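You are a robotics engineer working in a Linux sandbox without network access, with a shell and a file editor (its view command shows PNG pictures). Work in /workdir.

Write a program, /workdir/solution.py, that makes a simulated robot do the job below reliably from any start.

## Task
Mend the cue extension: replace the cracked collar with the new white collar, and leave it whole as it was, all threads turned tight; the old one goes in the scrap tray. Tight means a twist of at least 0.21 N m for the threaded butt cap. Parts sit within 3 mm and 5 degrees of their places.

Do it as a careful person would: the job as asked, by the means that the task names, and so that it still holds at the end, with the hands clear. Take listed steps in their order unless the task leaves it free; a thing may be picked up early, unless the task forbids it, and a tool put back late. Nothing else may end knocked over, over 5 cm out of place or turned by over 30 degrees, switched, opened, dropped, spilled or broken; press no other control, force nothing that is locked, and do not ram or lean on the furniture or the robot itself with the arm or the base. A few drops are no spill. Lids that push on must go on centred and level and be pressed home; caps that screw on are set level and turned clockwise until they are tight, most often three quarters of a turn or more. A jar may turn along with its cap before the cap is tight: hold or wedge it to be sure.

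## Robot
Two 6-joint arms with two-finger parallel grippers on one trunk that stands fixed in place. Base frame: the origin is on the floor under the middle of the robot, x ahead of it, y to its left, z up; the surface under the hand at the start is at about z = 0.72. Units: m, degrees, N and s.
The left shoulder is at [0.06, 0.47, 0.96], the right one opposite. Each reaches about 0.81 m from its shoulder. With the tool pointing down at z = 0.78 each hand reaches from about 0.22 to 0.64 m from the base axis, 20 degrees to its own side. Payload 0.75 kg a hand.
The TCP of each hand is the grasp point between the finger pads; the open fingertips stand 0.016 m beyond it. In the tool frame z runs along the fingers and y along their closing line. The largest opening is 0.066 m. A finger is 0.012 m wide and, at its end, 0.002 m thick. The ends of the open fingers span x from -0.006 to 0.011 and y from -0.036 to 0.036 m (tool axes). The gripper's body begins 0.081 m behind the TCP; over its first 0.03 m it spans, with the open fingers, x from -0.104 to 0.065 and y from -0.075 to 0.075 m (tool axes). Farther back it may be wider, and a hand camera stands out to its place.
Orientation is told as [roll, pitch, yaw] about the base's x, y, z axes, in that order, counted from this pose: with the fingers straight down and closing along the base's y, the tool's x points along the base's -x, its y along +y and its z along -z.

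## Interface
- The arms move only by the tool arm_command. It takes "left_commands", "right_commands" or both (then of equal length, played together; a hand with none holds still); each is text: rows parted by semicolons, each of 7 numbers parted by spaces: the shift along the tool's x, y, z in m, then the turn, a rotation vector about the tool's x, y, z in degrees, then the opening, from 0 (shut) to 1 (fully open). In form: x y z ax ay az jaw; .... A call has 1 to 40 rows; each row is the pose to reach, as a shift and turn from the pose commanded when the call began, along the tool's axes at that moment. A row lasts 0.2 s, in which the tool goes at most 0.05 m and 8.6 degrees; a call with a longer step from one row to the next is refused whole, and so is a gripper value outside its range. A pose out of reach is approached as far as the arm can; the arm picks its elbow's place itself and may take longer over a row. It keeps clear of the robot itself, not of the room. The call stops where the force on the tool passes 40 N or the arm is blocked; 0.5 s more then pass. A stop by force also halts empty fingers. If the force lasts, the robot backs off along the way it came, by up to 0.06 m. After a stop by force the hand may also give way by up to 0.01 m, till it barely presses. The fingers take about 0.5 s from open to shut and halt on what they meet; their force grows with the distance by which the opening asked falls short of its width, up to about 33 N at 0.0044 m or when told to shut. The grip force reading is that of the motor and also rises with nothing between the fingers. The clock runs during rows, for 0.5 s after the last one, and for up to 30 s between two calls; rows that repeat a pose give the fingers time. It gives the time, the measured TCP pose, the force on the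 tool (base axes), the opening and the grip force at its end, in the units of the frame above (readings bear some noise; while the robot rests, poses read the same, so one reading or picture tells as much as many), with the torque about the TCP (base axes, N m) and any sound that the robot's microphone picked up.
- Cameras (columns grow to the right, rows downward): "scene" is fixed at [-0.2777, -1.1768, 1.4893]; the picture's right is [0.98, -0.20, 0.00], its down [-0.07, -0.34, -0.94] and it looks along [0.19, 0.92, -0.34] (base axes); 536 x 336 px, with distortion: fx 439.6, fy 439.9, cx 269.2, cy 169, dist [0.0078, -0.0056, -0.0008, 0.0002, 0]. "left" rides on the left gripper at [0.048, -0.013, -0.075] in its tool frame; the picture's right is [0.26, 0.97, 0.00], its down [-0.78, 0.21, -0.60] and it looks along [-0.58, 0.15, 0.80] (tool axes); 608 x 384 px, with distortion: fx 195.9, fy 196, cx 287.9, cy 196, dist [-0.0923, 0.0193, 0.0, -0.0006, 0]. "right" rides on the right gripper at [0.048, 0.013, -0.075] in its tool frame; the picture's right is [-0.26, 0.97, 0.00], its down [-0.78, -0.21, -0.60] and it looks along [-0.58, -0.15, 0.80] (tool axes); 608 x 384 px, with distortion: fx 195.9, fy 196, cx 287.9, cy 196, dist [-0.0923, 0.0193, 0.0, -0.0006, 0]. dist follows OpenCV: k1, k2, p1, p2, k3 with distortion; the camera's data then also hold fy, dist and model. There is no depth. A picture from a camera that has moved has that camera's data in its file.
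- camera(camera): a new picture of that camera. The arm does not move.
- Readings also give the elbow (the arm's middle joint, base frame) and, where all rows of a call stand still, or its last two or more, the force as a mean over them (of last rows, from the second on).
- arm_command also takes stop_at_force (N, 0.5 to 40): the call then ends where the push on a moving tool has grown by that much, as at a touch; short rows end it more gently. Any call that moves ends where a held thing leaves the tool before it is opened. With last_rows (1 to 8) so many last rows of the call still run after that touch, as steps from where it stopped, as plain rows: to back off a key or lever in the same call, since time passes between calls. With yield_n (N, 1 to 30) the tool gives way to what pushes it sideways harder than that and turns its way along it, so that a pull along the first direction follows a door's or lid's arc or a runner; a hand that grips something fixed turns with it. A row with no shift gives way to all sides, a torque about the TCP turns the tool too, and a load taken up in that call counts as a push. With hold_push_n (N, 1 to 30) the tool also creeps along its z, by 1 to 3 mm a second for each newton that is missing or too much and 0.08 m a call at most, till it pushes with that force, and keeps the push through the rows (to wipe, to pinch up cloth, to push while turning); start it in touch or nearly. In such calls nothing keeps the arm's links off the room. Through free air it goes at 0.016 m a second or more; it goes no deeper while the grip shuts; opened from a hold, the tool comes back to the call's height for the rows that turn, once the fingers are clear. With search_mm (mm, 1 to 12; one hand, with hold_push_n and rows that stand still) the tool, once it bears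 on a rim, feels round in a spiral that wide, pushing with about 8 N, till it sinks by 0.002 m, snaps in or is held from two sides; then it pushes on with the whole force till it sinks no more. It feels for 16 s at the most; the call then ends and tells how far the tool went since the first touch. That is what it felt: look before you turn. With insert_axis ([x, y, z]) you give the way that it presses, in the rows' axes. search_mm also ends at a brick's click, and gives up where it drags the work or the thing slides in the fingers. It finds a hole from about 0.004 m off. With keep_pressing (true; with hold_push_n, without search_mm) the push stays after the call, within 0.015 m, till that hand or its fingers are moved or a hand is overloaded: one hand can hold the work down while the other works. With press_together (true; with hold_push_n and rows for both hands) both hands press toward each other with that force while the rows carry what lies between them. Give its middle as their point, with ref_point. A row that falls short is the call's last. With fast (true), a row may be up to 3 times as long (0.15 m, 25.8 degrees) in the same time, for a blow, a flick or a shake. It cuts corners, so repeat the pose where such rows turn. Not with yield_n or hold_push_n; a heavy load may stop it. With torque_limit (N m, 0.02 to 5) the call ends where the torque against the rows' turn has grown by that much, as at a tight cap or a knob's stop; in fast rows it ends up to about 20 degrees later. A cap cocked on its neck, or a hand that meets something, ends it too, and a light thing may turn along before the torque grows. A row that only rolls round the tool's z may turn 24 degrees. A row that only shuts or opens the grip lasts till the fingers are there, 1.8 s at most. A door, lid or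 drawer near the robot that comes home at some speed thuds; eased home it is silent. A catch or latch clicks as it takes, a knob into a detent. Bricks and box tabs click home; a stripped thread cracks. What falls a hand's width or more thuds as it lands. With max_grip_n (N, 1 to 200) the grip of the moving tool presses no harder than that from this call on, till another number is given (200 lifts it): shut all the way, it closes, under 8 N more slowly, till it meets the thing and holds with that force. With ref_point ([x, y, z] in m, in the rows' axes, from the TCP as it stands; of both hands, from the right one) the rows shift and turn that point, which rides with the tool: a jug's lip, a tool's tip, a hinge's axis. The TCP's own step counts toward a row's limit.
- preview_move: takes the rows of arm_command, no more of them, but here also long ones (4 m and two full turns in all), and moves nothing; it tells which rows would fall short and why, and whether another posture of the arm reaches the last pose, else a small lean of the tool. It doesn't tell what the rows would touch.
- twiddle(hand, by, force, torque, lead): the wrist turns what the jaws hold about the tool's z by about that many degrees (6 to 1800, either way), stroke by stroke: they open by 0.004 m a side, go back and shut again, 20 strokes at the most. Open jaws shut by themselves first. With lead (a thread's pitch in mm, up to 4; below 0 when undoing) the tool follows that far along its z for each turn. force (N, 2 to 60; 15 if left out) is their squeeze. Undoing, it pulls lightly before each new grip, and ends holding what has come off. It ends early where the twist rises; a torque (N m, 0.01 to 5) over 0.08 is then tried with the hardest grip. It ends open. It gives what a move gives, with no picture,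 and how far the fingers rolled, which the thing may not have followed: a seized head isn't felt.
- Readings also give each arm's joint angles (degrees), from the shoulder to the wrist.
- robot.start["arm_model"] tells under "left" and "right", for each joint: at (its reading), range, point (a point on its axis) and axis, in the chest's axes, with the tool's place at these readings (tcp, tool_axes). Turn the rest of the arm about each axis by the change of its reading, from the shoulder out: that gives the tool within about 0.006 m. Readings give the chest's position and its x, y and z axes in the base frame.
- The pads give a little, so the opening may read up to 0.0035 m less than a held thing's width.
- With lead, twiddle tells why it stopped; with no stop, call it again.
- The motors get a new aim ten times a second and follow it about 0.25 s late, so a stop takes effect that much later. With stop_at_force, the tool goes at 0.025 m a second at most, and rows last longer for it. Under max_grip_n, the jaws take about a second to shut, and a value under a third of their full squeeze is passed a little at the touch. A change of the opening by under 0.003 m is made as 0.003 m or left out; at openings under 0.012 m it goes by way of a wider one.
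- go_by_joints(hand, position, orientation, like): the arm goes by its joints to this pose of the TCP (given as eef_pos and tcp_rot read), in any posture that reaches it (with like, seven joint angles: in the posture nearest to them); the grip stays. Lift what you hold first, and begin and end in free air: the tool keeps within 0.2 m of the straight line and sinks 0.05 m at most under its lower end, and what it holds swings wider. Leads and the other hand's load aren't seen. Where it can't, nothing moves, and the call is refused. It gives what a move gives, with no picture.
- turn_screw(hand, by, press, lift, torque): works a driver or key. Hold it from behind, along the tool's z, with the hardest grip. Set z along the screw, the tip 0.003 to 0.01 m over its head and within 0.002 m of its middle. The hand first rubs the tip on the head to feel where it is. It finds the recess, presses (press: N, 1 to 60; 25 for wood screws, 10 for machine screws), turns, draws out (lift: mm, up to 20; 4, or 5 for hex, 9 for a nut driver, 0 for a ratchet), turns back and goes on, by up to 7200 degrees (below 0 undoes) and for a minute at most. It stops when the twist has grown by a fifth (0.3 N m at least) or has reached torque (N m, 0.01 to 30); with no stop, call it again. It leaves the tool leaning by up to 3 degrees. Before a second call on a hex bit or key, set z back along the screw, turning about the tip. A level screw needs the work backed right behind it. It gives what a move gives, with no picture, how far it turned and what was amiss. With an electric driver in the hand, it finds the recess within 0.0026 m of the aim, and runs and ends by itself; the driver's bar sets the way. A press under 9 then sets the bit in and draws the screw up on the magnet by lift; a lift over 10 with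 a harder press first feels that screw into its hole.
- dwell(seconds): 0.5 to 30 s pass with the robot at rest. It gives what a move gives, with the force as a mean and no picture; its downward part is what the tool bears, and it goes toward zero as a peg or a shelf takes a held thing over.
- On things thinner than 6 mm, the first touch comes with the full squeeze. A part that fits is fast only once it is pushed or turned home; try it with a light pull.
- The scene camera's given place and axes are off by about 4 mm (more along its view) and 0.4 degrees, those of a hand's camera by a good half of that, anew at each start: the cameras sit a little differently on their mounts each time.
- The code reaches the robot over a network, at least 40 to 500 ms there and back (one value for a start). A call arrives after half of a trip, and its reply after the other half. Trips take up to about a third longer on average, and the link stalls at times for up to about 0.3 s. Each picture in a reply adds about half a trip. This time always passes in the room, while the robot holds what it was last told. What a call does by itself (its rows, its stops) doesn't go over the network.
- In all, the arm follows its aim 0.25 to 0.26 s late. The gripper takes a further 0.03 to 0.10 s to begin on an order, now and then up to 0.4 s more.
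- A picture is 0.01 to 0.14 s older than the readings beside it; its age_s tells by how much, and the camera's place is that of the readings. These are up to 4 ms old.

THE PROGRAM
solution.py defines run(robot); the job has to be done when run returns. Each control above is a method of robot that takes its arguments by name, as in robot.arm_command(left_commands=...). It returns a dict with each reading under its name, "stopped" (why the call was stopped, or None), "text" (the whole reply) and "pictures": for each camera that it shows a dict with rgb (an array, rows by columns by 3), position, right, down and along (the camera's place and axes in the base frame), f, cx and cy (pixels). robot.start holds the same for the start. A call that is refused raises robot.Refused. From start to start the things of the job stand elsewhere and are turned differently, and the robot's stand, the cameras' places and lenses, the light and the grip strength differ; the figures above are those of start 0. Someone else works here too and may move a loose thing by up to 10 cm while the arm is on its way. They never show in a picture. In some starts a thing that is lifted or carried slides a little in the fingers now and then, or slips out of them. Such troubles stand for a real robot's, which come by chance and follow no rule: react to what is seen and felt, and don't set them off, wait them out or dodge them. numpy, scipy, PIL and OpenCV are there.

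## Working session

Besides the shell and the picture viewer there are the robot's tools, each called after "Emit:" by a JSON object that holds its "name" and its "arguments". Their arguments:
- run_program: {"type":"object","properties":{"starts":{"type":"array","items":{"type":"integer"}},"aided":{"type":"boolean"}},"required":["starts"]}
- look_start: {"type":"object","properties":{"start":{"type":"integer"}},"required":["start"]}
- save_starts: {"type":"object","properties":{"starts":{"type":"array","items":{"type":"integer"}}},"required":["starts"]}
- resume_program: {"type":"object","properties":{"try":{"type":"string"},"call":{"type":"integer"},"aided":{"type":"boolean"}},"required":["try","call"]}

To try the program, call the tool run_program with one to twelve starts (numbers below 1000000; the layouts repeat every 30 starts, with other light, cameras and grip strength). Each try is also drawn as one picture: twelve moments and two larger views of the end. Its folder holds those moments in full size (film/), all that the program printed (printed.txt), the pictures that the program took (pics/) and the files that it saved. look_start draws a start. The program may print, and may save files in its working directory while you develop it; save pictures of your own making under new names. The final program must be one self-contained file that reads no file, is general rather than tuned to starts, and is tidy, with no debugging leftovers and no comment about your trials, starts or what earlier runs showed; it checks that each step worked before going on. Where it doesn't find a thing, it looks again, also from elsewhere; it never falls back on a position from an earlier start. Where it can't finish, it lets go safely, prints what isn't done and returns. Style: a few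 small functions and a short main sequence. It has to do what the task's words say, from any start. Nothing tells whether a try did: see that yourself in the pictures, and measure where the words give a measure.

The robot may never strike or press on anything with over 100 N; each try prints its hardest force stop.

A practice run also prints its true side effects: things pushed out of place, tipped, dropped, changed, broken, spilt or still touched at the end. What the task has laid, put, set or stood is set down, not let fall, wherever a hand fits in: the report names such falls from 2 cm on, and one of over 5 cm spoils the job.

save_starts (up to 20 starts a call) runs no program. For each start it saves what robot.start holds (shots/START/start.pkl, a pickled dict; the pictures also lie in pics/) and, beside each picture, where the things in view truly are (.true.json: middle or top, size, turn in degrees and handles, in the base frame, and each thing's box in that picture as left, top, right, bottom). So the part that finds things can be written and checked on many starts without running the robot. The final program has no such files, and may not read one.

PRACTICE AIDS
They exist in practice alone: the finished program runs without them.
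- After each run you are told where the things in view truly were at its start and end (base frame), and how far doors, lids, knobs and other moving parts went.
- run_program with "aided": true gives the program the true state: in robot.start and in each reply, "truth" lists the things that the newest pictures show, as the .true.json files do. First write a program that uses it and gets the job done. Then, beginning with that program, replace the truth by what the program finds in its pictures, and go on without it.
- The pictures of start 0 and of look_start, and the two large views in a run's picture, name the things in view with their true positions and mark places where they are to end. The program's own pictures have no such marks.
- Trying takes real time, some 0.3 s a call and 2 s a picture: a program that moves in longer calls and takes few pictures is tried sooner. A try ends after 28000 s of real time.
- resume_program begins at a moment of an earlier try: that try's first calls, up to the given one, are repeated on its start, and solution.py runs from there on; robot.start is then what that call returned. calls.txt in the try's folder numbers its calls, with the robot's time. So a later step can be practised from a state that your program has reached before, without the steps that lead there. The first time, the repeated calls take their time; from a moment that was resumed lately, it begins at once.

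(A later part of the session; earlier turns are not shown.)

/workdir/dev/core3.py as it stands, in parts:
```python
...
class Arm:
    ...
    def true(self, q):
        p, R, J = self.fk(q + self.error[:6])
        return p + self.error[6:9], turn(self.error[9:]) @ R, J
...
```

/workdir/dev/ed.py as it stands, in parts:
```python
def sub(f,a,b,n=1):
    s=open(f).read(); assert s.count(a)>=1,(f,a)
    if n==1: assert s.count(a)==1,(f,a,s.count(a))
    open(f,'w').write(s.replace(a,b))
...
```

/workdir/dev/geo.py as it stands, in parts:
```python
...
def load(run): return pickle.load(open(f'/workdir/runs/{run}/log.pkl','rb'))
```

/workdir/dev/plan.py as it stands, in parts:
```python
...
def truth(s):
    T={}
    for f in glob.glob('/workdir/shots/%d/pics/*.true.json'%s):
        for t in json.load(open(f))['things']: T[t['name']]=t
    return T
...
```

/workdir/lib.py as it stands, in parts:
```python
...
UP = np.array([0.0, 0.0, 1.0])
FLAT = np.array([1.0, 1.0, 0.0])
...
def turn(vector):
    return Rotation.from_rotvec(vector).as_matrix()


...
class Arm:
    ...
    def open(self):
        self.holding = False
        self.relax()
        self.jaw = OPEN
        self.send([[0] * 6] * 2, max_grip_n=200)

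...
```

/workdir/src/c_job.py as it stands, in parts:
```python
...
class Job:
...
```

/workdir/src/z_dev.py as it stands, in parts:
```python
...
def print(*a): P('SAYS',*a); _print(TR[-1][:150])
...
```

```bash
cd /workdir; cat src/b_arm.py
```

```text
# ---------------------------------------------------------------- arms

JOINTS = [0, 1, 3, 4, 5, 6]
PLAY = np.radians([0.10, 0.75, 0.28, 0.12, 0.08, 0.12])  # friction holds each joint this far back
SAG = np.radians([0, -1.1, -0.45, 0, 0, 0])
STIFFNESS = np.array([43, 265, 227, 10, 37, 10])  # of the joints, in N m a radian
OPEN = 0.8
ROLL_END = 160


def spreads(joints, shift, tilt):
    """Covariance of the errors in the readings: joint angles, then shift and turn of the tool."""
    return np.diag(np.r_[np.radians(joints), shift, np.radians([tilt] * 3)] ** 2)


class Arm:
    """One arm: its kinematics, what is known of the errors in its readings, and its moves."""

    def __init__(self, robot, side):
        self.robot, self.side = robot, side
        start = robot.start
        model = start["arm_model"][side]
        chest, origin = np.array(start["chest axes"]).T, start["chest position"] - TABLE * UP
        self.q0 = np.radians(model["at"])[JOINTS]
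        self.points = np.array(model["point"])[JOINTS] @ chest.T + origin
        self.axes = unit(np.array(model["axis"])[JOINTS] @ chest.T)
        self.tool = (chest @ model["tcp"] + origin,
                     turn(turn_of(chest @ np.array(model["tool_axes"]).T)))
        self.low, self.high = (np.radians(model["range"])[JOINTS] + np.radians([4, -4])).T
        self.low[2] = np.radians(22)  # keeps the elbow from stretching straight
        self.sign = s = 1 if side == "left" else -1
        self.lens = np.array([0.048, -0.0127 * s, -0.0752])
        self.lens_axes = turn(turn_of(np.array([[0.256 * s, 0.9667, 0],
                                                [-0.7757, 0.2054 * s, -0.5967],
                                                [-0.5768, 0.1527 * s, 0.8024]]).T))
        self.error = self.lasting_error = np.zeros(12)
        self.doubt = spreads([2, 0.5, 0.5, 2, 3, 2], [0.02, 0.02, 0.008], 0.3)
        self.jaw, self.holding, self.ready, self.heard = 1.0, False, False, ""
        self.read(start)
        self.aim = self.q

    def kinematics(self, q):
        """Place, axes and Jacobian of the tool as the motors would read them."""
        R, t, axes, points = LEVEL, np.zeros(3), [], []
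        for axis, point, r in zip(self.axes, self.points, turn(self.axes * (q - self.q0)[:, None])):
            axes.append(R @ axis)
            points.append(R @ point + t)
            R, t = R @ r, t + R @ (point - r @ point)
        p = R @ self.tool[0] + t
        return p, R @ self.tool[1], np.hstack([np.cross(axes, p - np.array(points)), axes]).T

    def corrected(self, q):
        p, R, J = self.kinematics(q + self.error[:6])
        return p + self.error[6:9], turn(self.error[9:]) @ R, J

    def pose(self):
        return self.corrected(self.q)[:2]

    def wrist(self):
        """The wrist's roll in degrees, counter-clockwise as seen from above."""
        return self.sign * np.degrees(self.q[5])

    def solve(self, model, p, R, seed, slop=(0.1, 0.1, 0.1, 0.1, 0.1, 0.5), freedom=1000):
        """Joint angles for a pose, trading its slop (mm, degrees) against leaving the seed."""
        weight = 1 / np.r_[np.array(slop[:3]) / 1000, np.radians(slop[3:])]
        stay, q = np.ones(6) / np.radians(freedom) ** 2, seed
        for _ in range(25):
            p0, R0, J = model(q)
            J, miss = weight[:, None] * J, weight * np.r_[p - p0, turn_of(R @ R0.T)]
            free = np.ones(6, bool)
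            for _ in range(2):
                step = np.linalg.solve((J * free).T @ (J * free) + np.diag(stay + 100),
                                       free * (J.T @ miss + stay * (seed - q)))
                free &= ~((q <= self.low) & (step < 0) | (q >= self.high) & (step > 0))
            step /= max(1, np.abs(step).max() / 0.3)
            q = np.clip(q + step, np.minimum(self.low, q), np.maximum(self.high, q))
            if np.abs(step).max() < 1e-4:
                break
        return q

    def shoulder(self):
        return self.points[1] + self.error[6:9]

    def facing(self, point):
        return bearing(point - self.shoulder())

    def reaches(self, p, R):
        """Whether the pose is in reach with the wrist well bent."""
        upper, fore = 0.306, 0.3
        wrist = p - 0.2 * R[:, 2] - self.shoulder()
        span = np.linalg.norm(wrist)
        if not 0.2 < span < 0.595:
            return False
        drop = np.arccos((span ** 2 + fore ** 2 - upper ** 2) / (2 * span * fore))
        pitch, ahead = np.arcsin(wrist[2] / span) - drop, unit(wrist * FLAT)
        below = np.sin(pitch) * ahead - np.cos(pitch) * UP
        return R[:, 2] @ below > np.sin(np.radians(10))

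    def read(self, reply):
        side = self.side
        R = Rotation.from_euler("xyz", reply[side + "_tcp_rot"], degrees=True).as_matrix()
        self.q = self.solve(self.kinematics, reply[side + "_eef_pos"] - TABLE * UP,
                            R @ FINGERS_DOWN, np.radians(reply[side + "_joint angles"])[JOINTS],
                            (0.15, 0.15, 0.15, 0.06, 0.06, 0.06), 0.1)
        self.width = reply[side + "_gripper_width"]
        self.push = reply[side + "_ft_force"][2]
        self.twist = reply[side + "_wrist_torque"][2]
        self.heard += str(reply.get("heard", ""))

    def look(self):
        picture = self.robot.camera(camera=self.side)["pictures"][self.side]
        p, R = self.pose()
        return View(picture, R @ self.lens_axes, p + R @ self.lens)

    def find_lens(self):
        """Measure the camera's place on the hand from the open fingertips."""
        p, R = self.pose()
        _, seen, share, _ = self.look().fit(finger_shape(self.width), R, p, 0.004, 0.001,
                                            (12, 12, 8, 6, 4, 3, 2, 2))
        if share > 0.8:
            self.lens = self.lens - R.T @ (seen - p)
        return share > 0.8

    def correct(self, view, seen, true, information, lasting):
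        """Correct the readings and the view by a landmark's seen and true (axes, place)."""
        p, _, J = self.corrected(self.q)
        H = np.hstack([J, np.eye(6)])
        H[:3] += np.cross(LEVEL, p - seen[1]) @ H[3:]
        miss = np.r_[true[1] - seen[1], turn_of(true[0] @ seen[0].T)]
        miss += H @ (self.error - self.lasting_error)
        doubt = self.doubt + spreads([0.05, 0.1, 0.1, 0.2, 0.2, 0.4], [0.001] * 3, 0.05)
        gain = H.T @ np.linalg.inv(H @ doubt @ H.T + np.linalg.inv(information + np.eye(6)))
        self.error = self.lasting_error + doubt @ gain @ miss
        if lasting:
            self.lasting_error = self.lasting_error + self.doubt @ gain @ miss
            self.doubt = self.doubt - self.doubt @ gain @ H @ self.doubt
        p, R = self.pose()
        view.R, view.eye = R @ self.lens_axes, p + R @ self.lens

    def send(self, rows, **options):
        """Play rows; true if the call ended early in the way that its options ask for."""
        text = ";".join(" ".join("%.6f" % v for v in [*row, self.jaw]) for row in rows)
        reply = self.robot.arm_command(**{self.side + "_commands": text}, **options)
        self.read(reply)
        if reply["stopped"]:
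            self.aim = self.q
        elif "hold_push_n" in options:
            self.aim = self.pushing(options["hold_push_n"])
        if self.holding and self.width < 0.008:
            self.holding = False
            raise Mishap("the part is no longer in the fingers")
        if reply["stopped"] and not {"torque_limit", "search_mm"} & set(options):
            raise Mishap(reply["stopped"])
        return bool(reply["stopped"])

    def follow(self, path, pressing=False):
        """Pass through joint angles, leading each joint by its friction and sag."""
        before = last = self.q
        lead, aims = np.clip(self.aim - before, -PLAY, PLAY), [self.aim]
        for q in path:
            turning = np.abs(q - last) > np.radians(0.05)
            lead = np.where(turning, np.sign(q - last) * PLAY, lead)
            last = np.where(turning, q, last)
            step = q + lead - aims[-1]
            speed = self.kinematics(q)[2] @ step
            pieces = int(max(np.linalg.norm(speed[:3]) / 0.042, np.linalg.norm(speed[3:]) / 0.13))
            aims += list(aims[-1] + np.outer(np.arange(1, pieces + 2) / (pieces + 1), step))
        poses = [self.kinematics(aim + SAG)[:2] for aim in aims + aims[-1:]]
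        for first in range(0, len(poses) - 1, 40):
            p0, R0 = poses[first]
            self.send([[*(R0.T @ (p - p0)), *np.degrees(turn_of(R0.T @ R))]
                       for p, R in poses[first + 1:first + 41]])
        moved = np.abs(self.q - before) > np.radians(0.3)
        rest = np.where(moved, lead, np.clip(aims[-1] - self.q, -PLAY, PLAY))
        self.aim = aims[-1] if pressing else self.q + rest

    def move(self, *poses, step=0.03, pressing=False):
        """Go straight through the poses; with pressing, the last may lie beyond a contact."""
        path, (p0, R0) = [self.q], self.pose()
        for p, R in poses:
            w = turn_of(R @ R0.T)
            count = int(max(np.linalg.norm(p - p0) / step, np.linalg.norm(w) / 0.1)) + 1
            for f in np.arange(1, count + 1) / count:
                path.append(self.solve(self.corrected, p0 + f * (p - p0), turn(f * w) @ R0, path[-1]))
            p0, R0 = p, R
        self.follow(path[1:], pressing)

    def settle(self, p, R, across=0.0008, upright=0.0012):
        """Trim until the tool rests at the pose, sparing the sticky shoulder joint."""
        for _ in range(8):
            p0, R0 = self.pose()
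            tilt = np.degrees(np.linalg.norm(turn_of(R0 @ R.T)[:2]))
            if apart(p0, p) < across and abs(p0[2] - p[2]) < upright and tilt < 1 or self.push > 14:
                return
            if np.linalg.norm(p0 - p) > 0.006:
                self.move((p, R))
            else:
                slop = (0.2, 0.2, 300 * upright, 0.4, 0.4, 2)
                self.follow([self.solve(self.corrected, p, R, self.q, slop, [2, 0.25, 2, 2, 2, 2])])

    def lower_until_touch(self, p, R):
        """Come down on the pose from just above it, step by step, until something bears."""
        self.move((p + 0.008 * UP, R), step=0.015)
        free = self.push
        for depth in np.arange(-0.003, 0.016, 0.004):
            self.move((p - depth * UP, R), step=0.004, pressing=True)
            if self.push > free + 5 or self.pose()[0][2] > p[2] - depth + 0.005:
                return

    def pushing(self, force):
        """The aim with which the tool pushes straight down on what it touches."""
        return self.q - force * self.kinematics(self.q)[2][2] / STIFFNESS

    def relax(self):
        if (np.abs(self.aim - self.q) > 1.01 * PLAY).any():
            self.move(self.pose())

    def shut(self, force=200, holding=True):
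        self.jaw, self.holding = 0.0, holding
        self.send([[0] * 6] * 2, max_grip_n=force)

    def open(self):
        self.holding = False
        self.relax()
        self.jaw = OPEN
        self.send([[0] * 6] * 2, max_grip_n=200)

    def roll(self, to, step=20, **options):
        """Roll the wrist to that angle; true if a torque limit ended it."""
        angle = self.wrist() - to
        count, stopped = int(abs(angle) / step) + 1, False
        for first in range(0, count, 40):
            rows = [[0] * 5 + [angle * (i + 1) / count] for i in range(min(count - first, 40))]
            stopped = stopped or self.send(rows, **options)
        self.aim = np.r_[self.aim[:5], self.q[5]]
        return stopped
```

```bash
cd /workdir; cat src/c_job.py
```

```text
# ---------------------------------------------------------------- the job

PAD = np.array([0.0038, 0, 0.016])  # middle of the fingertips, in the tool's axes
PALM = 0.088  # the rod's end may stand this far into the hand
ROLL_AXIS = np.array([0, 0, 0.016])
HAND_BOXES = np.array([[[-5, -34, 6], [11, 34, 16]],
                       [[-9, -38, -4], [13, 38, 6]],
                       [[-16, -52, -24], [20, 52, -4]],
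                       [[-22, -69, -81], [28, 69, -24]],
                       [[25, -35, -110], [68, 35, -60]],
                       [[-32, -75, -300], [35, 75, -81]],
                       [[-110, -30, -200], [0, 30, -88]]]) / 1000
LOOKOUTS = np.array([[x, y, 0] for x in (0.42, 0.28, 0.53) for y in (0.1, -0.1, 0.28, -0.28)])
SPOTS = GRID[::3, ::3].reshape(-1, 3)
LEANS = (10, 0, 16, 22, 28, 34)
TIGHT = 0.42  # N m as read, with a margin for the wrist's friction


def lattice(*axes):
    return np.stack(np.meshgrid(*axes), -1).reshape(-1, 3)


def span(half, step):
    return np.linspace(-half, half, 2 * round(half / step) + 1)


def clearance(p, R, points):
    """Least distance of the points from the open hand."""
    local = ((points - p) @ R)[:, None]
    outside = np.maximum(HAND_BOXES[:, 0] - local, local - HAND_BOXES[:, 1])
    return (np.linalg.norm(np.maximum(outside, 0), axis=2) + np.minimum(outside.max(2), 0)).min()


class Job:
    def __init__(self, robot):
        self.arms = [Arm(robot, side) for side in ("left", "right")]
        self.arm = self.main = self.vise = self.tray = self.held = None
        self.stack = {OLD_COLLAR, *UPPER_PARTS}  # the parts that haven't been touched yet
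        self.places, self.fast = {}, set()
        self.lean, self.offset = 0.0, PAD  # how the part lies in the hand

    # ------------------------------------------------------------ getting about

    def rod(self, height):
        return self.vise[1] + height * UP

    def on_rod(self, place):
        return apart(place, self.rod(0)) < 0.005 and place[2] > 0.03

    def in_tray(self, place):
        return (np.abs((place - self.tray[1]) @ self.tray[0])[:2] < TRAY_HALF - 0.01).all()

    def held_place(self):
        p, R = self.arm.pose()
        return p + R @ self.offset

    def carrying(self, place, R=None):
        """The tool pose that has the held part level at this place."""
        R = hand_axes(self.arm.facing(place), self.lean) if R is None else R
        return place - R @ self.offset, R

    def above(self, p, R):
        lowest = (R @ (self.offset if self.held else PAD))[2]
        return np.r_[p[:2], max(p[2], CLEAR - lowest)], R

    def rise(self, step=0.03):
        target = self.above(*self.arm.pose())
        for _ in range(3):
            if self.arm.pose()[0][2] < target[0][2] - 0.008:
                self.arm.move(target, step=step)
        if abs(self.arm.wrist()) > 110:
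            self.arm.roll(0)

    def travel(self, p, R):
        self.rise()
        over = self.above(p, R)
        self.arm.move(over)
        if over[0][2] > p[2] + 0.002:
            self.arm.move((p, R), step=0.02)

    def rest(self):
        if self.arm:
            p = np.array([0.26, 0.33 * self.arm.sign, 0.33])
            self.travel(p, hand_axes(self.arm.facing(p)))
        self.arm = None

    def use(self, arm):
        if arm is not self.arm:
            self.rest()
            self.arm = arm
        if self.vise and not arm.ready:
            self.calibrate()

    def nearest_arm(self, point):
        return min(self.arms, key=lambda arm: apart(arm.shoulder(), point))

    def hover(self, point, height=0.195):
        """Go where the camera sees the point clear of the fingers."""
        yaw = self.arm.facing(point)
        for lean in [self.lean] if self.held else [10, 20, 30]:
            back = height * (np.tan(np.radians(lean)) - 0.18) * spokes(np.array(yaw))
            p, R = point * FLAT + height * UP - back, hand_axes(yaw, lean)
            if self.arm.reaches(p, R):
                break
        self.travel(*self.above(p, R))

    # ------------------------------------------------------------ looking

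    def look(self, at_vise=False):
        """Take a picture; at the vise, correct the arm's readings by it."""
        view = self.arm.look()
        if not at_vise:
            return view
        R, p, share, information = view.fit(vise_shape(self.stack), *self.vise, 0.01, 2)
        if share < 0.4:
            found = find_vise(view, self.stack, self.rod(0))
            if not found:
                raise Mishap("the vise is not in view")
            R, p, information = found
            R = R if R[:, 0] @ self.vise[0][:, 0] > 0 else R * [-1, -1, 1]
        lasting = INLAY in self.stack or not self.arm.ready
        self.arm.correct(view, (R, p), self.vise, information, lasting)
        return view

    def set_vise(self, view):
        found = find_vise(view, self.stack)
        if found:
            R, p, _ = found
            away = R[:, 0] * np.sign(R[:, 0] @ p)
            self.vise = turn(UP * np.radians(bearing(away))), p * FLAT
        return found

    def calibrate(self):
        """Measure where the camera sits and how the readings err, from round the vise."""
        arm, lens_found = self.arm, False
        toward = arm.facing(self.rod(0))
        distance = min(apart(arm.shoulder(), self.rod(0)) - 0.04, 0.5)
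        for index, aside in enumerate((0, 8, -8)):
            point = arm.shoulder() * FLAT + distance * spokes(np.array(toward + aside))
            self.hover(point, 0.25 - 0.02 * index)
            lens_found = lens_found or arm.find_lens()
            if arm is self.main and index == 0:
                self.set_vise(arm.look())
            self.look(at_vise=True)
        arm.ready = True

    def survey(self):
        """Find the vise, choose the arm that works at it, and find the tray and the new collar."""
        for arm in self.arms:
            self.use(arm)
        for point in LOOKOUTS:
            self.use(self.nearest_arm(point))
            self.hover(point, 0.3)
            if self.set_vise(self.arm.look()):
                break
        else:
            raise GiveUp("the vise was not found")
        self.main = self.nearest_arm(self.rod(0))
        self.use(self.main)
        self.places = {part: self.rod(part.seat) for part in self.stack}
        self.find(NEW_COLLAR)
        self.find_tray()
        return True

    def views(self, near):
        """Pictures from over a place, then from ever farther round it."""
        for index, point in enumerate([near, *LOOKOUTS[np.argsort(apart(LOOKOUTS, near))]]):
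            yield self.look_at(point, 0.27 if index else 0.195)

    def look_at(self, point, height=0.195):
        if not self.held:
            able = [arm for arm in (self.arm, self.main) if arm and arm.ready
                    and apart(arm.shoulder(), point) < 0.72]
            self.use(self.main if self.on_rod(point) else (able + [self.nearest_arm(point)])[0])
        self.hover(point, height)
        return self.look(at_vise=self.on_rod(point))

    def find_tray(self):
        for view in self.views(self.tray[1] if self.tray else self.rod(0)):
            found = view.boxes(ORANGE, TRAY_HALF, 0.014)
            if found:
                self.tray = found[0]
                return
        raise GiveUp("the scrap tray was not found")

    def spot(self, view, part):
        """Where the part stands in this view, on the rod or on the table, or None."""
        expected = self.places.get(part, self.rod(0))
        places = view.plane(part.height) - part.height * UP
        behind = (places - self.rod(0)) @ self.vise[0][:, 0]
        places = places[(behind < 0.2) & (apart(places, self.rod(0)) > 0.028)]
        for other in set(self.places) - {part}:
            places = places[apart(places, self.places[other]) > 0.015]
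        if part in self.places and apart(expected, self.rod(0)) < 0.03:
            heights = np.arange(part.seat - 0.003, ROD_TOP + 0.002, 0.001)
            places = np.vstack([places, self.rod(0) + lattice(*[span(0.0014, 0.0007)] * 2, heights)])
        score = view.likeness(part, places)
        best = np.argmax(score - 0.5 * apart(places, expected))
        share = view.fit(part_shape(part), LEVEL, places[best], 0.002, 0.01, (3, 2, 2))[2]
        return places[best] if min(score[best], share) > 0.5 and score[best] + share > 1.2 else None

    def find(self, part):
        """Look for the part where it should be, then elsewhere; a find is checked from above."""
        expected = self.places.get(part, self.rod(0))
        for index, view in enumerate(self.views(expected)):
            place = self.spot(view, part)
            if place is not None and (index or apart(place, expected) > 0.03):
                second = self.spot(self.look_at(place), part)
                place = second if second is not None and apart(second, place) < 0.025 else None
            if place is not None:
                self.places[part] = place
                return place
        raise GiveUp("the %s was not found" % part.name)

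    def measure(self, part):
        """The part's place, from close by."""
        place = self.places[part]
        view = self.look(at_vise=self.on_rod(place))
        places = place + lattice(span(0.006, 0.0005), span(0.006, 0.0005), span(0.006, 0.003))
        if self.on_rod(place):
            places = self.rod(place[2]) + lattice(*[span(0.0015, 0.0005)] * 2, span(0.006, 0.0005))
        score = view.likeness(part, places)
        _, place, share, _ = view.fit(part_shape(part), LEVEL, places[score.argmax()],
                                      0.002, 0.01, (3, 2, 2, 2))
        if score.max() < 0.4 or share < 0.45:
            raise Mishap("the %s is not where it was" % part.name)
        self.places[part] = place
        return place

    def check_hold(self, view):
        """Measure how the part lies in the fingers, as it may have slid or tipped."""
        part, (p, R) = self.held, self.arm.pose()
        middle = part.bite + 0.003
        best = 0
        for tip in (0, -8, 8, -16, 16, -24, 24):
            axes = R @ hand_axes(0, self.lean + tip).T
            grip = self.offset + middle * (hand_axes(0, self.lean) - hand_axes(0, self.lean + tip))[2]
            places = p + (grip + lattice(span(0.007, 0.0005), 0, span(0.007, 0.0005))) @ R.T
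            score = view.likeness(part, places, axes) - np.linalg.norm(places - p - R @ grip, axis=1) * 15
            if score.max() > best + (0.08 if tip else 0):
                best, found = score.max(), (axes, places[score.argmax()], tip)
        if best < 0.3:
            raise Mishap("the %s lies askew in the fingers" % part.name)
        axes, place, _, _ = view.fit(part_shape(part), *found[:2], 0.001,
                                     3 if found[2] else 0.01, (3, 2, 2, 2))
        up = R.T @ axes[:, 2]
        self.offset, self.lean = R.T @ (place - p), np.degrees(np.arctan2(-up[0], -up[2]))

    # ------------------------------------------------------------ planning

    def obstacles(self, but):
        """Points on the vise, the rod, the tray's rim and the other parts."""
        vise = [lattice(span(0.04, 0.008), span(0.06, 0.008), 0.01),
                lattice(span(0.022, 0.007), span(0.038, 0.008), [0.025, 0.04]),
                lattice(span(0.024, 0.008), [-0.05, -0.06, -0.07], 0.032),
                lattice([-0.004, 0.004], [-0.004, 0.004], np.linspace(0.04, ROD_TOP, 16))]
        rim = lattice(span(TRAY_HALF[0], 0.005), span(TRAY_HALF[1], 0.005), 0.025)
        rim = rim[(np.abs(rim[:, :2]) > TRAY_HALF - 0.006).any(1)]
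        parts = [place + part.radius * spokes(np.arange(0, 360, 30)) + part.height * UP
                 for part, place in self.places.items() if part is not but]
        return np.vstack([np.vstack(vise) @ self.vise[0].T + self.vise[1],
                          rim @ self.tray[0].T + self.tray[1], *parts])

    def approach(self, arm, lean, part, place):
        """Tool axes with which the hand gets at the part at this place, or None."""
        tips, yaw = place + part.bite * UP, arm.facing(place)
        if self.on_rod(place):
            R = hand_axes(yaw, lean)
            suits = arm is self.main and lean in part.leans
            return R if suits and (part is CAP or arm.reaches(tips - R @ PAD, R)) else None
        points, best, best_score = self.obstacles(part), None, -np.inf
        for aside in sorted(range(-105, 106, 15), key=abs):
            R = hand_axes(yaw + aside, lean)
            p = tips - R @ PAD
            if arm.reaches(p, R) and arm.reaches(p + 0.04 * UP, R):
                room = clearance(p, R, points)
                score = min(room, 0.01) - abs(aside) * 4e-5
                if room > 0.001 and score > best_score:
                    best, best_score = R, score
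                if room > 0.01:
                    break
        return best

    def tray_place(self, arm, lean):
        """A place in the tray and tool axes with which this arm lays the collar there, or None."""
        for back in (0, 0.008, 0.016, 0.024):
            place = self.tray[1] + 0.004 * UP - back * spokes(np.array(arm.facing(self.tray[1])))
            R = self.approach(arm, lean, OLD_COLLAR, place)
            if R is not None:
                return place, R
        return None

    def finishers(self, part):
        """The arms and leans that can bring the part to its last place."""
        if part is not OLD_COLLAR:
            seat = self.rod(part.seat)
            return [(self.main, lean) for lean in part.leans
                    if self.approach(self.main, lean, part, seat) is not None]
        return [(arm, lean) for lean in LEANS for arm in self.arms if self.tray_place(arm, lean)]

    def way_to(self, part):
        """Arm, lean and tool axes to take the part with, and whether they suit its last place."""
        finishers = self.finishers(part)
        for arm, lean in finishers + [(arm, lean) for lean in LEANS for arm in self.arms]:
            R = self.approach(arm, lean, part, self.places[part])
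            if R is not None:
                return arm, lean, R, (arm, lean) in finishers
        raise GiveUp("no hand can get at the %s" % part.name)

    def parking(self, allowed):
        """The best of the allowed spots for the held part, with the tool's axes, or None."""
        part, arm, finishers = self.held, self.arm, self.finishers(self.held)
        allowed = allowed & (apart(SPOTS, self.rod(0)) > 0.125) & (apart(SPOTS, self.tray[1]) > 0.11)
        allowed &= ((SPOTS - self.rod(0)) @ self.vise[0][:, 0] < 0.06) & (SPOTS[:, 0] > 0.24)
        for other in set(self.places) - {part}:
            allowed &= apart(SPOTS, self.places[other]) > 0.065
        spots = SPOTS[allowed]
        strain = np.maximum(np.abs(apart(spots, arm.shoulder()) - 0.47) - 0.06, 0)
        spots = [spot for spot in spots[np.argsort(apart(spots, self.rod(0)) + 2 * strain)]
                 if arm.reaches(*self.carrying(spot))]
        for ways in (finishers, [(arm, self.lean)]):
            for spot in spots:
                if any(self.approach(*way, part, spot) is not None for way in ways):
                    R = self.approach(arm, self.lean, part, spot)
                    if R is not None:
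                        return spot, R
        return None

    # ------------------------------------------------------------ handling

    def take(self, part):
        """Lift the part from where it stands; true if it can go to its last place as it is held."""
        place = self.places[part]
        arm, lean, R, suits = self.way_to(part)
        if arm is not self.arm:
            self.use(arm)
            self.hover(place)
            self.find(part)
        if part is CAP and self.on_rod(place):
            self.unscrew()
        else:
            self.grasp(part, R)
        self.lean = lean
        if self.on_rod(place):
            self.rise(step=0.008)
        else:
            p, R = arm.pose()
            arm.move((p + 0.03 * UP, R), step=0.01)
        self.check_hold(self.look())
        return suits

    def grasp(self, part, R, pad=PAD):
        """Come down round the part, measuring it on the way, and shut the fingers."""
        arm = self.arm

        def pose(lift=0.0):
            place = self.places[part]
            if part in self.stack:
                place = self.rod(part.seat - 0.0005)
            return place + (part.bite + lift) * UP - R @ pad, R

        if arm.jaw != OPEN:
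            arm.open()
        if np.linalg.norm(arm.pose()[0] - pose()[0]) > 0.015:
            self.travel(*pose(part.height - part.bite + 0.012))
            self.measure(part)
            arm.move(pose(), step=0.01)
        self.measure(part)
        arm.settle(*pose())
        if np.linalg.norm(arm.pose()[0] - pose()[0]) > 0.004:
            raise Mishap("the hand does not get to the %s" % part.name)
        self.stack.discard(part)
        self.fast.discard(part)
        p, axes = arm.pose()
        self.offset = axes.T @ (pose()[0] + R @ pad - part.bite * UP - p) * [1, 0, 1]
        arm.shut(12 if part is BUMPER and not self.on_rod(self.places[part]) else 200)
        self.held = part
        if arm.width > 2 * part.radius + 0.004:
            self.release()
            raise Mishap("the fingers shut on more than the %s" % part.name)

    def release(self):
        self.places[self.held] = self.held_place()
        self.held = None
        self.arm.open()

    def set_down(self, place, R):
        self.travel(*self.carrying(place + 0.025 * UP, R))
        self.arm.lower_until_touch(*self.carrying(place, R))
        self.release()

    def park(self):
        """Set the held part on bare table, where it can be taken again for its last place."""
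        unseen = np.ones(len(SPOTS), bool)
        while wanted := self.parking(unseen):
            view = self.look_at(wanted[0])
            self.check_hold(view)
            bare = self.parking(view.room()[::3, ::3].ravel() > 0.038)
            if bare and apart(bare[0], wanted[0]) < 0.08:
                return self.set_down(*bare)
            unseen &= apart(SPOTS, wanted[0]) > 0.04
        raise GiveUp("there is no room for the %s" % self.held.name)

    def lay_in_tray(self):
        self.find_tray()
        self.check_hold(self.look())
        target = self.tray_place(self.arm, self.lean)
        if target:
            self.set_down(*target)
        else:
            self.park()

    def slide_on(self):
        """Bring the held part over the rod's end and down to where it rests."""
        part, arm = self.held, self.arm
        self.travel(*self.carrying(self.rod(CLEAR)))
        self.places[part], arm.heard = self.rod(part.seat), ""
        for gap in (0.008, 0.003):
            self.check_hold(self.look(at_vise=True))
            arm.settle(*self.carrying(self.rod(ROD_TOP + gap)), across=0.0005, upright=0.002)
        arm.move(self.carrying(self.rod(ROD_TOP - 0.008)), step=0.003, pressing=True)
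        if self.held_place()[2] > ROD_TOP - 0.003:
            arm.send([[0] * 6] * 3, hold_push_n=8, search_mm=5, insert_axis=list(-arm.pose()[1][2]))
        if self.held_place()[2] > ROD_TOP - 0.002:
            raise Mishap("the %s missed the rod" % part.name)
        lowest = ROD_TOP - PALM / np.cos(np.radians(self.lean)) - part.bite
        rest = max(part.seat + (0.004 if part is CAP else -0.001), lowest)
        arm.move(self.carrying(self.rod(rest)), step=0.008, pressing=True)
        self.release()

    def press_home(self):
        """Press the bumper with the shut fingertips, ever harder, until it snaps in."""
        arm, R = self.arm, hand_axes(self.arm.facing(self.rod(0)))
        p = self.rod(BUMPER.seat + BUMPER.height + 0.002) - R @ PAD
        self.travel(p + 0.012 * UP, R)
        self.look(at_vise=True)
        arm.shut(holding=False)
        arm.settle(p + 0.008 * UP, R)
        arm.lower_until_touch(p, R)
        for force in range(8, 45, 4):
            if "snap" in arm.heard or arm.push > 32:
                break
            arm.follow(list(np.linspace(arm.aim, arm.pushing(force), 4)), pressing=True)
        arm.relax()
        arm.move((p + 0.012 * UP, R))
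        arm.open()
        if "snap" in arm.heard or self.measure(BUMPER)[2] < BUMPER.seat + 0.0005:
            self.fast.add(BUMPER)

    def grasp_cap(self, wrist):
        """Take the cap on the wrist's axis, with the wrist rolled to that angle."""
        arm = self.arm
        if self.held:
            self.release()
        else:
            self.travel(self.rod(CAP.seat + 0.024), hand_axes(arm.facing(self.rod(0))))
        if arm.jaw != OPEN:
            arm.open()
        arm.roll(wrist)
        self.lean = 0
        self.grasp(CAP, hand_axes(bearing(-arm.pose()[1][:, 0])), ROLL_AXIS)

    def unscrew(self):
        """Undo the cap stroke by stroke until it follows a light pull."""
        for _ in range(10):
            self.grasp_cap(-ROLL_END)
            self.arm.roll(ROLL_END)
            p, R = self.arm.pose()
            self.arm.move((p + 0.009 * UP, R), step=0.004, pressing=True)
            if self.arm.pose()[0][2] > p[2] + 0.003:
                return
        raise GiveUp("the butt cap does not come off")

    def screw_down(self):
        """Run the cap down its thread, then tighten it in small steps."""
        arm = self.arm
        for _ in range(9):
            self.grasp_cap(ROLL_END)
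            p, R = arm.pose()
            arm.move((p - 0.002 * UP, R), pressing=True)
            while arm.roll(-ROLL_END, step=4, torque_limit=0.12):
                if self.tighten():
                    self.release()
                    if self.measure(CAP)[2] < CAP.seat + 0.001:
                        self.fast.add(CAP)
                    return
        raise Mishap("the butt cap does not get tight")

    def tighten(self):
        """Turn on a degree at a time while the cap resists; true once the twist is reached."""
        arm = self.arm
        for step in range(25):
            arm.roll(arm.wrist() - 1)
            if arm.twist > TIGHT:
                return True
            if step > 6 and arm.twist < 0.12 or arm.wrist() < -ROLL_END - 4:
                break
        return arm.twist > 0.8 * TIGHT

    def recover(self):
        """Empty the hand after a mishap: leave a part on the rod, or else set it down."""
        if self.held and self.arm.holding:
            place = self.held_place()
            if apart(place, self.rod(0)) < 0.01 and place[2] < ROD_TOP - 0.002:
                self.release()
            else:
                self.park()
        elif self.held:
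            self.release()
        elif self.arm and self.arm.jaw < OPEN:
            self.arm.open()

    # ------------------------------------------------------------ steps
    # Each looks first, and returns true only when it sees that its work is done.

    def take_off(self, part):
        if not self.on_rod(self.find(part)):
            return True
        self.take(part)
        self.park()
        return False

    def scrap(self, part):
        place = self.find(part)
        self.find_tray()
        if self.in_tray(place):
            return True
        if self.take(part):
            self.lay_in_tray()
        else:
            self.park()
        return False

    def put_on(self, part):
        place = self.find(part)
        if self.on_rod(place):
            if place[2] < part.seat + 0.006 and (part in self.fast or part not in (CAP, BUMPER)):
                return True
            if part is CAP and place[2] < part.seat + 0.012:
                self.screw_down()
                return False
            if part is BUMPER and place[2] < part.seat + 0.006:
                self.press_home()
                return False
        if self.take(part):
            self.slide_on()
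        else:
            self.park()
        return False

    def persist(self, step, *arguments):
        for _ in range(10):
            try:
                self.recover()
                if step(*arguments):
                    return
            except Mishap as mishap:
                print("Trying again:", mishap)
        raise GiveUp("it failed again and again")

    def finish(self):
        """Let go of anything still held and take the hands away."""
        for action in (self.recover, self.rest):
            try:
                action()
            except (Mishap, GiveUp) as trouble:
                print("While clearing the hands:", trouble)


def run(robot):
    job = Job(robot)
    steps = [("find the things", job.survey)]
    steps += [("take off the " + part.name, job.take_off, part) for part in UPPER_PARTS]
    steps += [("scrap the cracked collar", job.scrap, OLD_COLLAR)]
    steps += [("put on the " + part.name, job.put_on, part)
              for part in (NEW_COLLAR, *reversed(UPPER_PARTS))]
    try:
        while steps:
            job.persist(*steps[0][1:])
            steps.pop(0)
        print("The cue extension is mended.")
    except (GiveUp, robot.Refused) as reason:
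        print("Stopped: %s. Not done: %s." % (reason, "; ".join(step[0] for step in steps)))
    job.finish()
```

```bash
cd /workdir; cat src/z_dev.py dev/plan.py dev/an.py dev/ed.py
```

```text
# ======== dev wrapper ========
import pickle, os, time
np.set_printoptions(precision=2,suppress=True,linewidth=200)
LOG=[]; REPLAY=None
class Logged:
    def __init__(s,robot):
        s.r=robot; s.Refused=robot.Refused; s.old=[]
        if REPLAY:
            s.old=pickle.load(open('/workdir/runs/%s/log.pkl'%REPLAY[0],'rb'))[:REPLAY[1]+1]
        s.start=s.old[0][2] if s.old else robot.start; LOG.append(('start',{},s.start))
    def __getattr__(s,name):
        def call(**k):
            if len(LOG)<len(s.old):
                assert s.old[len(LOG)][0]==name,('replay differs',len(LOG)); out=s.old[len(LOG)][2]
            else: out=getattr(s.r,name)(**k)
            LOG.append((name,k,out))
            if out.get('stopped') or 'search_mm' in k: P('  STOP',(out.get('stopped') or '')[:110],[l for l in out['text'].split('\n') if 'since the first' in l])
            if out.get('heard'): P('  HEARD',out['heard'])
            return out
        return call
def _truth(part):
    key={'butt cap':'cap','blue ring':'blue','brass weight':'brass','red sleeve':'sleeve','silver ring':'silver'}.get(part.name,part.name)
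    r=[t for t in (LOG[-1][2].get('truth') or []) if key in t['name']]
    return ' TRUE %s t%s'%(np.array(r[0]['centre'])*1e3-[0,0,720+part.height*500],r[0]['tilt']) if r else ''
def _hook(cls,name,before=None,after=None):
    f=getattr(cls,name)
    def g(s,*a,**k):
        m=before(s,*a,**k) if before else None
        r=f(s,*a,**k)
        if after: after(s,r,m,*a,**k)
        return r
    setattr(cls,name,g)
_print=print; TR=[]
def P(*a): TR.append(' '.join(map(str,('#%d'%(len(LOG)-1),*a))))
def print(*a): P('SAYS',*a); _print(TR[-1][:150])
def _est(s,v):
    p,R=s.pose(); LOG[-1][2]['est']=dict(p=p,R=R,lens=s.lens,lens_R=s.lens_axes,width=s.width)
_hook(Arm,'look',after=lambda s,r,m:_est(s,r))
_hook(Arm,'correct',before=lambda s,*a:s.pose(),after=lambda s,r,m,v,*a:(_est(s,v),LOG[-1][2].update(jump=((s.pose()[0]-m[0])*1e3,np.degrees(turn_of(s.pose()[1]@m[1].T)))),np.linalg.norm(s.pose()[0]-m[0])>.002 and P('  jump',*LOG[-1][2]['jump'])))
_hook(Arm,'find_lens',after=lambda s,r,m:P('lens',s.side,r,s.lens*1e3))
_hook(Arm,'settle',before=lambda s,*a,**k:len(LOG),after=lambda s,r,m,p,R,**k:P('  settle x%d'%(len(LOG)-m),(s.pose()[0]-p)*1e3))
_hook(Arm,'move',after=lambda s,r,m,*a,**k:(k.get('pressing') or np.linalg.norm(s.pose()[0]-a[-1][0])>.008) and P('  press' if k.get('pressing') else '  FAR','z %.1f'%(s.pose()[0][2]*1e3),(s.pose()[0]-a[-1][0])*1e3,'F',s.push))
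_hook(Arm,'shut',after=lambda s,r,m,*a,**k:P('  shut',s.width))
_hook(Arm,'roll',after=lambda s,r,m,to,**k:s.holding and P('  roll %.0f q6 %.1f T %.2f'%(to,s.wrist(),s.twist),r))
for _n in ('take_off','scrap','put_on'): _hook(Job,_n,before=lambda s,part,_n=_n:P(_n.upper(),part.name))
for _n in ('park','lay_in_tray','slide_on','press_home','screw_down','unscrew','calibrate'): _hook(Job,_n,before=lambda s,_n=_n:P(_n,s.arm.side,'lean %.1f'%s.lean))
_hook(Job,'set_vise',after=lambda s,r,m,v:P('vise',r and (s.vise[1]*1e3,bearing(s.vise[0][:,0]))))
_hook(Job,'find_tray',after=lambda s,r,m:P(' tray',s.tray[1]*1e3,bearing(s.tray[0][:,0]).round()))
_S=[0,0]
_hook(View,'likeness',after=lambda s,r,m,*a:_S.__setitem__(0,r.max()))
_hook(View,'fit',after=lambda s,r,m,*a:_S.__setitem__(1,r[2]))
_hook(Job,'spot',after=lambda s,r,m,v,part:P(' spot',None if r is None else r*1e3,'%.2f %.2f'%tuple(_S),_truth(part)))
_hook(Job,'measure',after=lambda s,r,m,part:P(' measure',r*1e3,'%.2f %.2f'%tuple(_S),_truth(part)))
_hook(Job,'check_hold',after=lambda s,r,m,v:P(' hold',s.offset*1e3,'lean %.1f'%s.lean,'%.2f'%_S[1],'at',s.held_place()*1e3,_truth(s.held)))
_hook(Job,'grasp',after=lambda s,r,m,part,R,*a:P(' grasped',s.offset*1e3,'q',np.degrees(s.arm.q).round()))
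_hook(Arm,'follow',after=lambda s,r,m,path,pressing=False:pressing and s.jaw==0 and not s.holding and P('  bear',s.pose()[0]*1e3,LOG[-1][2][s.side+'_ft_force']))
_hook(Job,'look',after=lambda s,r,m,at_vise=False:at_vise and _S[1]<.6 and P('  vise share %.2f'%_S[1]))
_run=run
def run(robot):
    L=Logged(robot)
    try: _run(L)
    finally: pickle.dump(LOG,open('log.pkl','wb')); open('trace.txt','w').write('\n'.join(TR)+'\n')
import sys; sys.path.insert(0,'/workdir'); sys.path.insert(0,'/workdir/dev')
from lib import *
import pickle,json,glob,time
np.set_printoptions(precision=0,suppress=True,linewidth=200)
def truth(s):
    T={}
    for f in glob.glob('/workdir/shots/%d/pics/*.true.json'%s):
        for t in json.load(open(f))['things']: T[t['name']]=t
    return T
def make(s,rng=None):
    class Rb: start=pickle.load(open('/workdir/shots/%d/start.pkl'%s,'rb'))
    T=truth(s); j=Job(Rb); t=[T[k] for k in T if 'butt cap' in k or 'sleeve' in k or 'bumper' in k][0]
    j.vise=turn(UP*np.radians(t['yaw']+90)),np.array(t['centre'])*FLAT
    t=T['orange scrap tray']; j.tray=turn(UP*np.radians(t['yaw']+90)),np.array(t['centre'])*FLAT
    j.main=j.nearest_arm(j.rod(0)); j.places={p:j.rod(p.seat) for p in j.stack}
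    if 'white collar' in T: j.places[NEW_COLLAR]=np.array(T['white collar']['centre'])*FLAT
    if rng is not None:
        for a in j.arms: a.error=np.r_[np.zeros(6),rng.uniform(-.015,.015,2),np.zeros(4)]
    return j
def take(j,part):
    arm,lean,R,ok=j.way_to(part); j.arm,j.lean,j.held=arm,lean,part
    j.offset=PAD-part.bite*hand_axes(0,lean)[2]
    return ok,'%s%d/%d'%(arm.side[0],lean,round((bearing(R[:,1])-90-arm.facing(j.places[part])+180)%360-180))
def park(j):
    r=j.parking(np.ones(len(SPOTS),bool))
    if r is None: raise GiveUp('no room '+j.held.name)
    j.places[j.held]=r[0]; return '(%d)'%(apart(r[0],j.arm.shoulder())*1e3)
def sim(j):
    out=[]
    try:
        for p in UPPER_PARTS: take(j,p); out.append(park(j))
        for p in (OLD_COLLAR,NEW_COLLAR,*reversed(UPPER_PARTS)):
            if p not in j.places: out.append('?'); continue
            for k in range(4):
                ok,t=take(j,p); out.append(t)
                if ok: j.places[p]=j.tray[1] if p is OLD_COLLAR else j.rod(p.seat); break
                out.append(park(j))
            else: raise GiveUp('loop '+p.name)
            out.append('|')
    except GiveUp as g: out.append('!!! '+str(g))
    return ' '.join(out)
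if __name__=='__main__':
    rng=np.random.default_rng(0)
    for s in range(30):
        t=time.time(); print(s,sim(make(s)),'%.1fs'%(time.time()-t))
        for k in range(int(sys.argv[1])):
            r=sim(make(s,rng))
            if '!!!' in r: print('    ',r)
import sys,re,os,glob
import numpy as np
def nums(s): return np.array(re.findall(r'-?\d+\.?\d*',s),float)
for d in sorted(sum((glob.glob('/workdir/runs/'+a+'*') for a in sys.argv[1:]),[])):
    f=d+'/trace.txt' if os.path.exists(d+'/trace.txt') else d+'/printed.txt'
    print('==',os.path.basename(d)); step=''; seen={}; last=None; searches=0
    for l in open(f):
        l=l.rstrip(); w=l.split(); why=None
        if len(w)<2: continue
        if w[1] in('TAKE_OFF','SCRAP','PUT_ON'):
            step=' '.join(w[1:]); seen[step]=seen.get(step,0)+1; last=None
            if seen[step]>(3 if 'PUT_ON b' in step or 'SCRAP' in step else 2): why=1
        elif 'since the first' in l or 'STOP None' in l or 'STOP  [' in l: searches+=1; why=np.linalg.norm(nums(l.split('touch:')[-1])[:2])>.002 if 'touch:' in l else 0
        elif 'STOP' in l: why='torque grew' not in l
        elif 'HEARD' in l: why=not('pop' in l or 'snap' in l)
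        elif 'SAYS' in l or not l.startswith('#'): why=1
        elif w[1]=='lens': why='False' in l
        elif w[1]=='vise' and 'share' in l: why=float(w[-1])<.42
        elif w[1]=='jump': why=step and np.linalg.norm(nums(l.split('jump')[1])[:3])>4
        elif w[1]=='FAR': why=np.linalg.norm(nums(l.split('[')[1])[:3])>16
        elif w[1]=='spot':
            s=nums(l.split(']')[1].split('TRUE')[0]) if 'None' not in l else None
            why=(s is None and step) or (s is not None and s.sum()<1.4)
        elif w[1]=='measure':
            s=nums(l.split(']')[1].split('TRUE')[0]); z=nums(l.split('[')[1])[2]; why=s[0]<.6 or s[1]<.56 or (z<20 and abs(z)>4.5)
        elif w[1]=='grasped': last=nums(l.split('[')[1])[:3]
        elif w[1]=='hold':
            o=nums(l.split('[')[1])[:3]; sh=nums(l.split(']')[1])[1]
            why=sh<.62 or (last is not None and np.abs(o-last).max()>3.2) or (len(w[-1])>1 and w[-1][0]=='t' and float(w[-1][1:])>2); last=o
        elif w[1]=='settle': why=np.linalg.norm(nums(l.split('[')[1])[:2])>1.6
        elif w[1]=='press': why=abs(float(w[-1]))>26
        if why: print(' ',step[:16],'|',l[:170])
    print('  searches',searches)
def sub(f,a,b,n=1):
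    s=open(f).read(); assert s.count(a)>=1,(f,a)
    if n==1: assert s.count(a)==1,(f,a,s.count(a))
    open(f,'w').write(s.replace(a,b))
A,B,C,D=['/workdir/src/'+n for n in ('a_vision.py','b_arm.py','c_job.py','z_dev.py')]
```

```bash
cd /workdir; python3 - <<'E'
import json,glob
for s in range(30):
    T={}
    for f in glob.glob('/workdir/shots/%d/pics/*.true.json'%s):
        for t in json.load(open(f))['things']: T[t['name']]=t
    def c(k):
        r=[T[n] for n in T if k in n]
        return ('%s y%s'%([round(x,3) for x in r[0].get('centre',r[0].get('top'))[:2]],r[0].get('yaw')) if r else None)
    print(s,'rod',c('sleeve'),'tray',c('tray'),'white',c('white collar'),'leaf',c('leaflet'), [n for n in T if not any(k in n for k in ('sleeve','tray','collar','leaflet','ring','bumper','cap','brass','vise'))])
E
```

```text
0 rod [0.415, -0.04] y-90.0 tray [0.455, -0.2] y-90.0 white [0.306, 0.049] y108.0 leaf None []
1 rod [0.415, -0.04] y-90.0 tray [0.334, 0.114] y-108.0 white [0.312, -0.135] y48.0 leaf None ['red tape gun']
2 rod [0.415, 0.06] y-90.0 tray [0.455, -0.1] y-90.0 white [0.293, 0.145] y-57.0 leaf None ['red tape gun']
3 rod [0.465, 0.16] y-90.0 tray [0.505, 0.0] y-90.0 white [0.4, 0.309] y147.0 leaf [0.716, 0.228] y-101.0 ['red tape gun']
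4 rod [0.415, 0.06] y-90.0 tray [0.455, -0.1] y-90.0 white [0.519, 0.235] y131.0 leaf None []
5 rod [0.415, 0.06] y-90.0 tray [0.455, -0.1] y-90.0 white [0.409, 0.183] y-56.0 leaf None ['red tape gun']
6 rod [0.415, 0.06] y-90.0 tray [0.455, -0.1] y-90.0 white [0.384, 0.153] y163.0 leaf [0.683, 0.119] y-71.0 ['red tape gun']
7 rod [0.465, 0.16] y-90.0 tray [0.505, 0.0] y-90.0 white [0.467, 0.294] y134.0 leaf [0.729, 0.259] y-74.0 ['red tape gun']
8 rod [0.415, 0.06] y-90.0 tray [0.455, -0.1] y-90.0 white [0.237, 0.15] y142.0 leaf None ['red tape gun']
9 rod [0.465, 0.11] y-90.0 tray [0.505, -0.05] y-90.0 white [0.318, 0.177] y-174.0 leaf None []
10 rod [0.465, 0.11] y-90.0 tray [0.505, -0.05] y-90.0 white [0.376, 0.168] y116.0 leaf None []
11 rod [0.465, 0.11] y-90.0 tray [0.505, -0.05] y-90.0 white [0.308, 0.11] y-88.0 leaf None []
12 rod None tray [0.505, -0.05] y-90.0 white [0.327, 0.14] y-173.0 leaf None ['red tape gun']
13 rod None tray [0.505, -0.05] y-90.0 white [0.294, 0.145] y-162.0 leaf None ['red tape gun']
14 rod [0.465, 0.06] y-90.0 tray [0.505, -0.1] y-90.0 white [0.395, 0.138] y110.0 leaf None []
15 rod [0.415, -0.04] y-90.0 tray [0.455, -0.2] y-90.0 white [0.323, 0.131] y-164.0 leaf None []
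16 rod [0.415, 0.06] y-90.0 tray [0.455, -0.1] y-90.0 white [0.339, -0.085] y-173.0 leaf [0.641, 0.046] y-89.0 ['red tape gun']
17 rod [0.465, 0.11] y-90.0 tray [0.505, -0.05] y-90.0 white [0.484, 0.25] y42.0 leaf None []
18 rod [0.415, 0.06] y-90.0 tray [0.455, -0.1] y-90.0 white [0.329, 0.15] y-63.0 leaf [0.675, 0.075] y-105.0 []
19 rod [0.415, 0.06] y-90.0 tray [0.455, -0.1] y-90.0 white [0.322, -0.057] y0.0 leaf [0.694, 0.097] y-97.0 ['red tape gun']
20 rod [0.415, -0.04] y-90.0 tray [0.455, -0.2] y-90.0 white [0.33, 0.18] y67.0 leaf [0.692, 0.068] y-109.0 ['red tape gun']
21 rod None tray [0.505, -0.05] y-90.0 white [0.518, 0.182] y22.0 leaf [0.697, 0.227] y-91.0 ['red tape gun']
22 rod [0.415, 0.06] y-90.0 tray [0.455, -0.1] y-90.0 white [0.489, 0.186] y105.0 leaf [0.704, 0.134] y-81.0 ['red tape gun']
23 rod [0.515, 0.11] y-90.0 tray [0.555, -0.05] y-90.0 white [0.49, 0.213] y5.0 leaf None []
24 rod [0.415, 0.06] y-90.0 tray [0.455, -0.1] y-90.0 white [0.308, -0.026] y104.0 leaf None ['red tape gun']
25 rod [0.415, 0.06] y-90.0 tray [0.455, -0.1] y-90.0 white [0.347, 0.179] y-142.0 leaf None ['red tape gun']
26 rod [0.415, 0.06] y-90.0 tray [0.455, -0.1] y-90.0 white [0.372, 0.143] y125.0 leaf [0.645, 0.052] y-90.0 ['red tape gun']
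27 rod None tray [0.505, 0.0] y-90.0 white [0.403, 0.209] y30.0 leaf None []
28 rod [0.415, 0.06] y-90.0 tray [0.455, -0.1] y-90.0 white [0.352, 0.01] y89.0 leaf None ['red tape gun']
29 rod [0.477, -0.18] y-135.0 tray [0.416, -0.098] y-144.0 white [0.52, -0.217] y74.0 leaf None []
```

```bash
cd /workdir; python3 - <<'E'
import sys; sys.path.insert(0,'dev')
from ed import *
f='/workdir/dev/plan.py'
sub(f,"""    T=truth(s); j=Job(Rb); t=[T[k] for k in T if 'butt cap' in k or 'sleeve' in k or 'bumper' in k][0]
    j.vise=turn(UP*np.radians(t['yaw']+90)),np.array(t['centre'])*FLAT
    t=T['orange scrap tray']; j.tray=turn(UP*np.radians(t['yaw']+90)),np.array(t['centre'])*FLAT
""","""    T=truth(s); j=Job(Rb); tr=[T[k] for k in T if 'tray' in k][0]
    t=([T[k] for k in T if 'butt cap' in k or 'sleeve' in k or 'bumper' in k]+[dict(yaw=-90,centre=np.array(tr['centre'])-[.04,-.16,0])])[0]
    j.vise=turn(UP*np.radians(t['yaw']+90)),np.array(t['centre'])*FLAT
    t=tr; j.tray=turn(UP*np.radians(t['yaw']+90)),np.array(t['centre'])*FLAT
""")
E
timeout 550 python3 dev/plan.py 2
```

```text
Traceback (most recent call last):
  File "/workdir/dev/plan.py", line 46, in <module>
    t=time.time(); print(s,sim(make(s)),'%.1fs'%(time.time()-t))
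                               ~~~~^^^
  File "/workdir/dev/plan.py", line 13, in make
    t=([T[k] for k in T if 'butt cap' in k or 'sleeve' in k or 'bumper' in k]+[dict(yaw=-90,centre=np.array(tr['centre'])-[.04,-.16,0])])[0]
                                                                                                            ~~^^^^^^^^^^
KeyError: 'centre'
```

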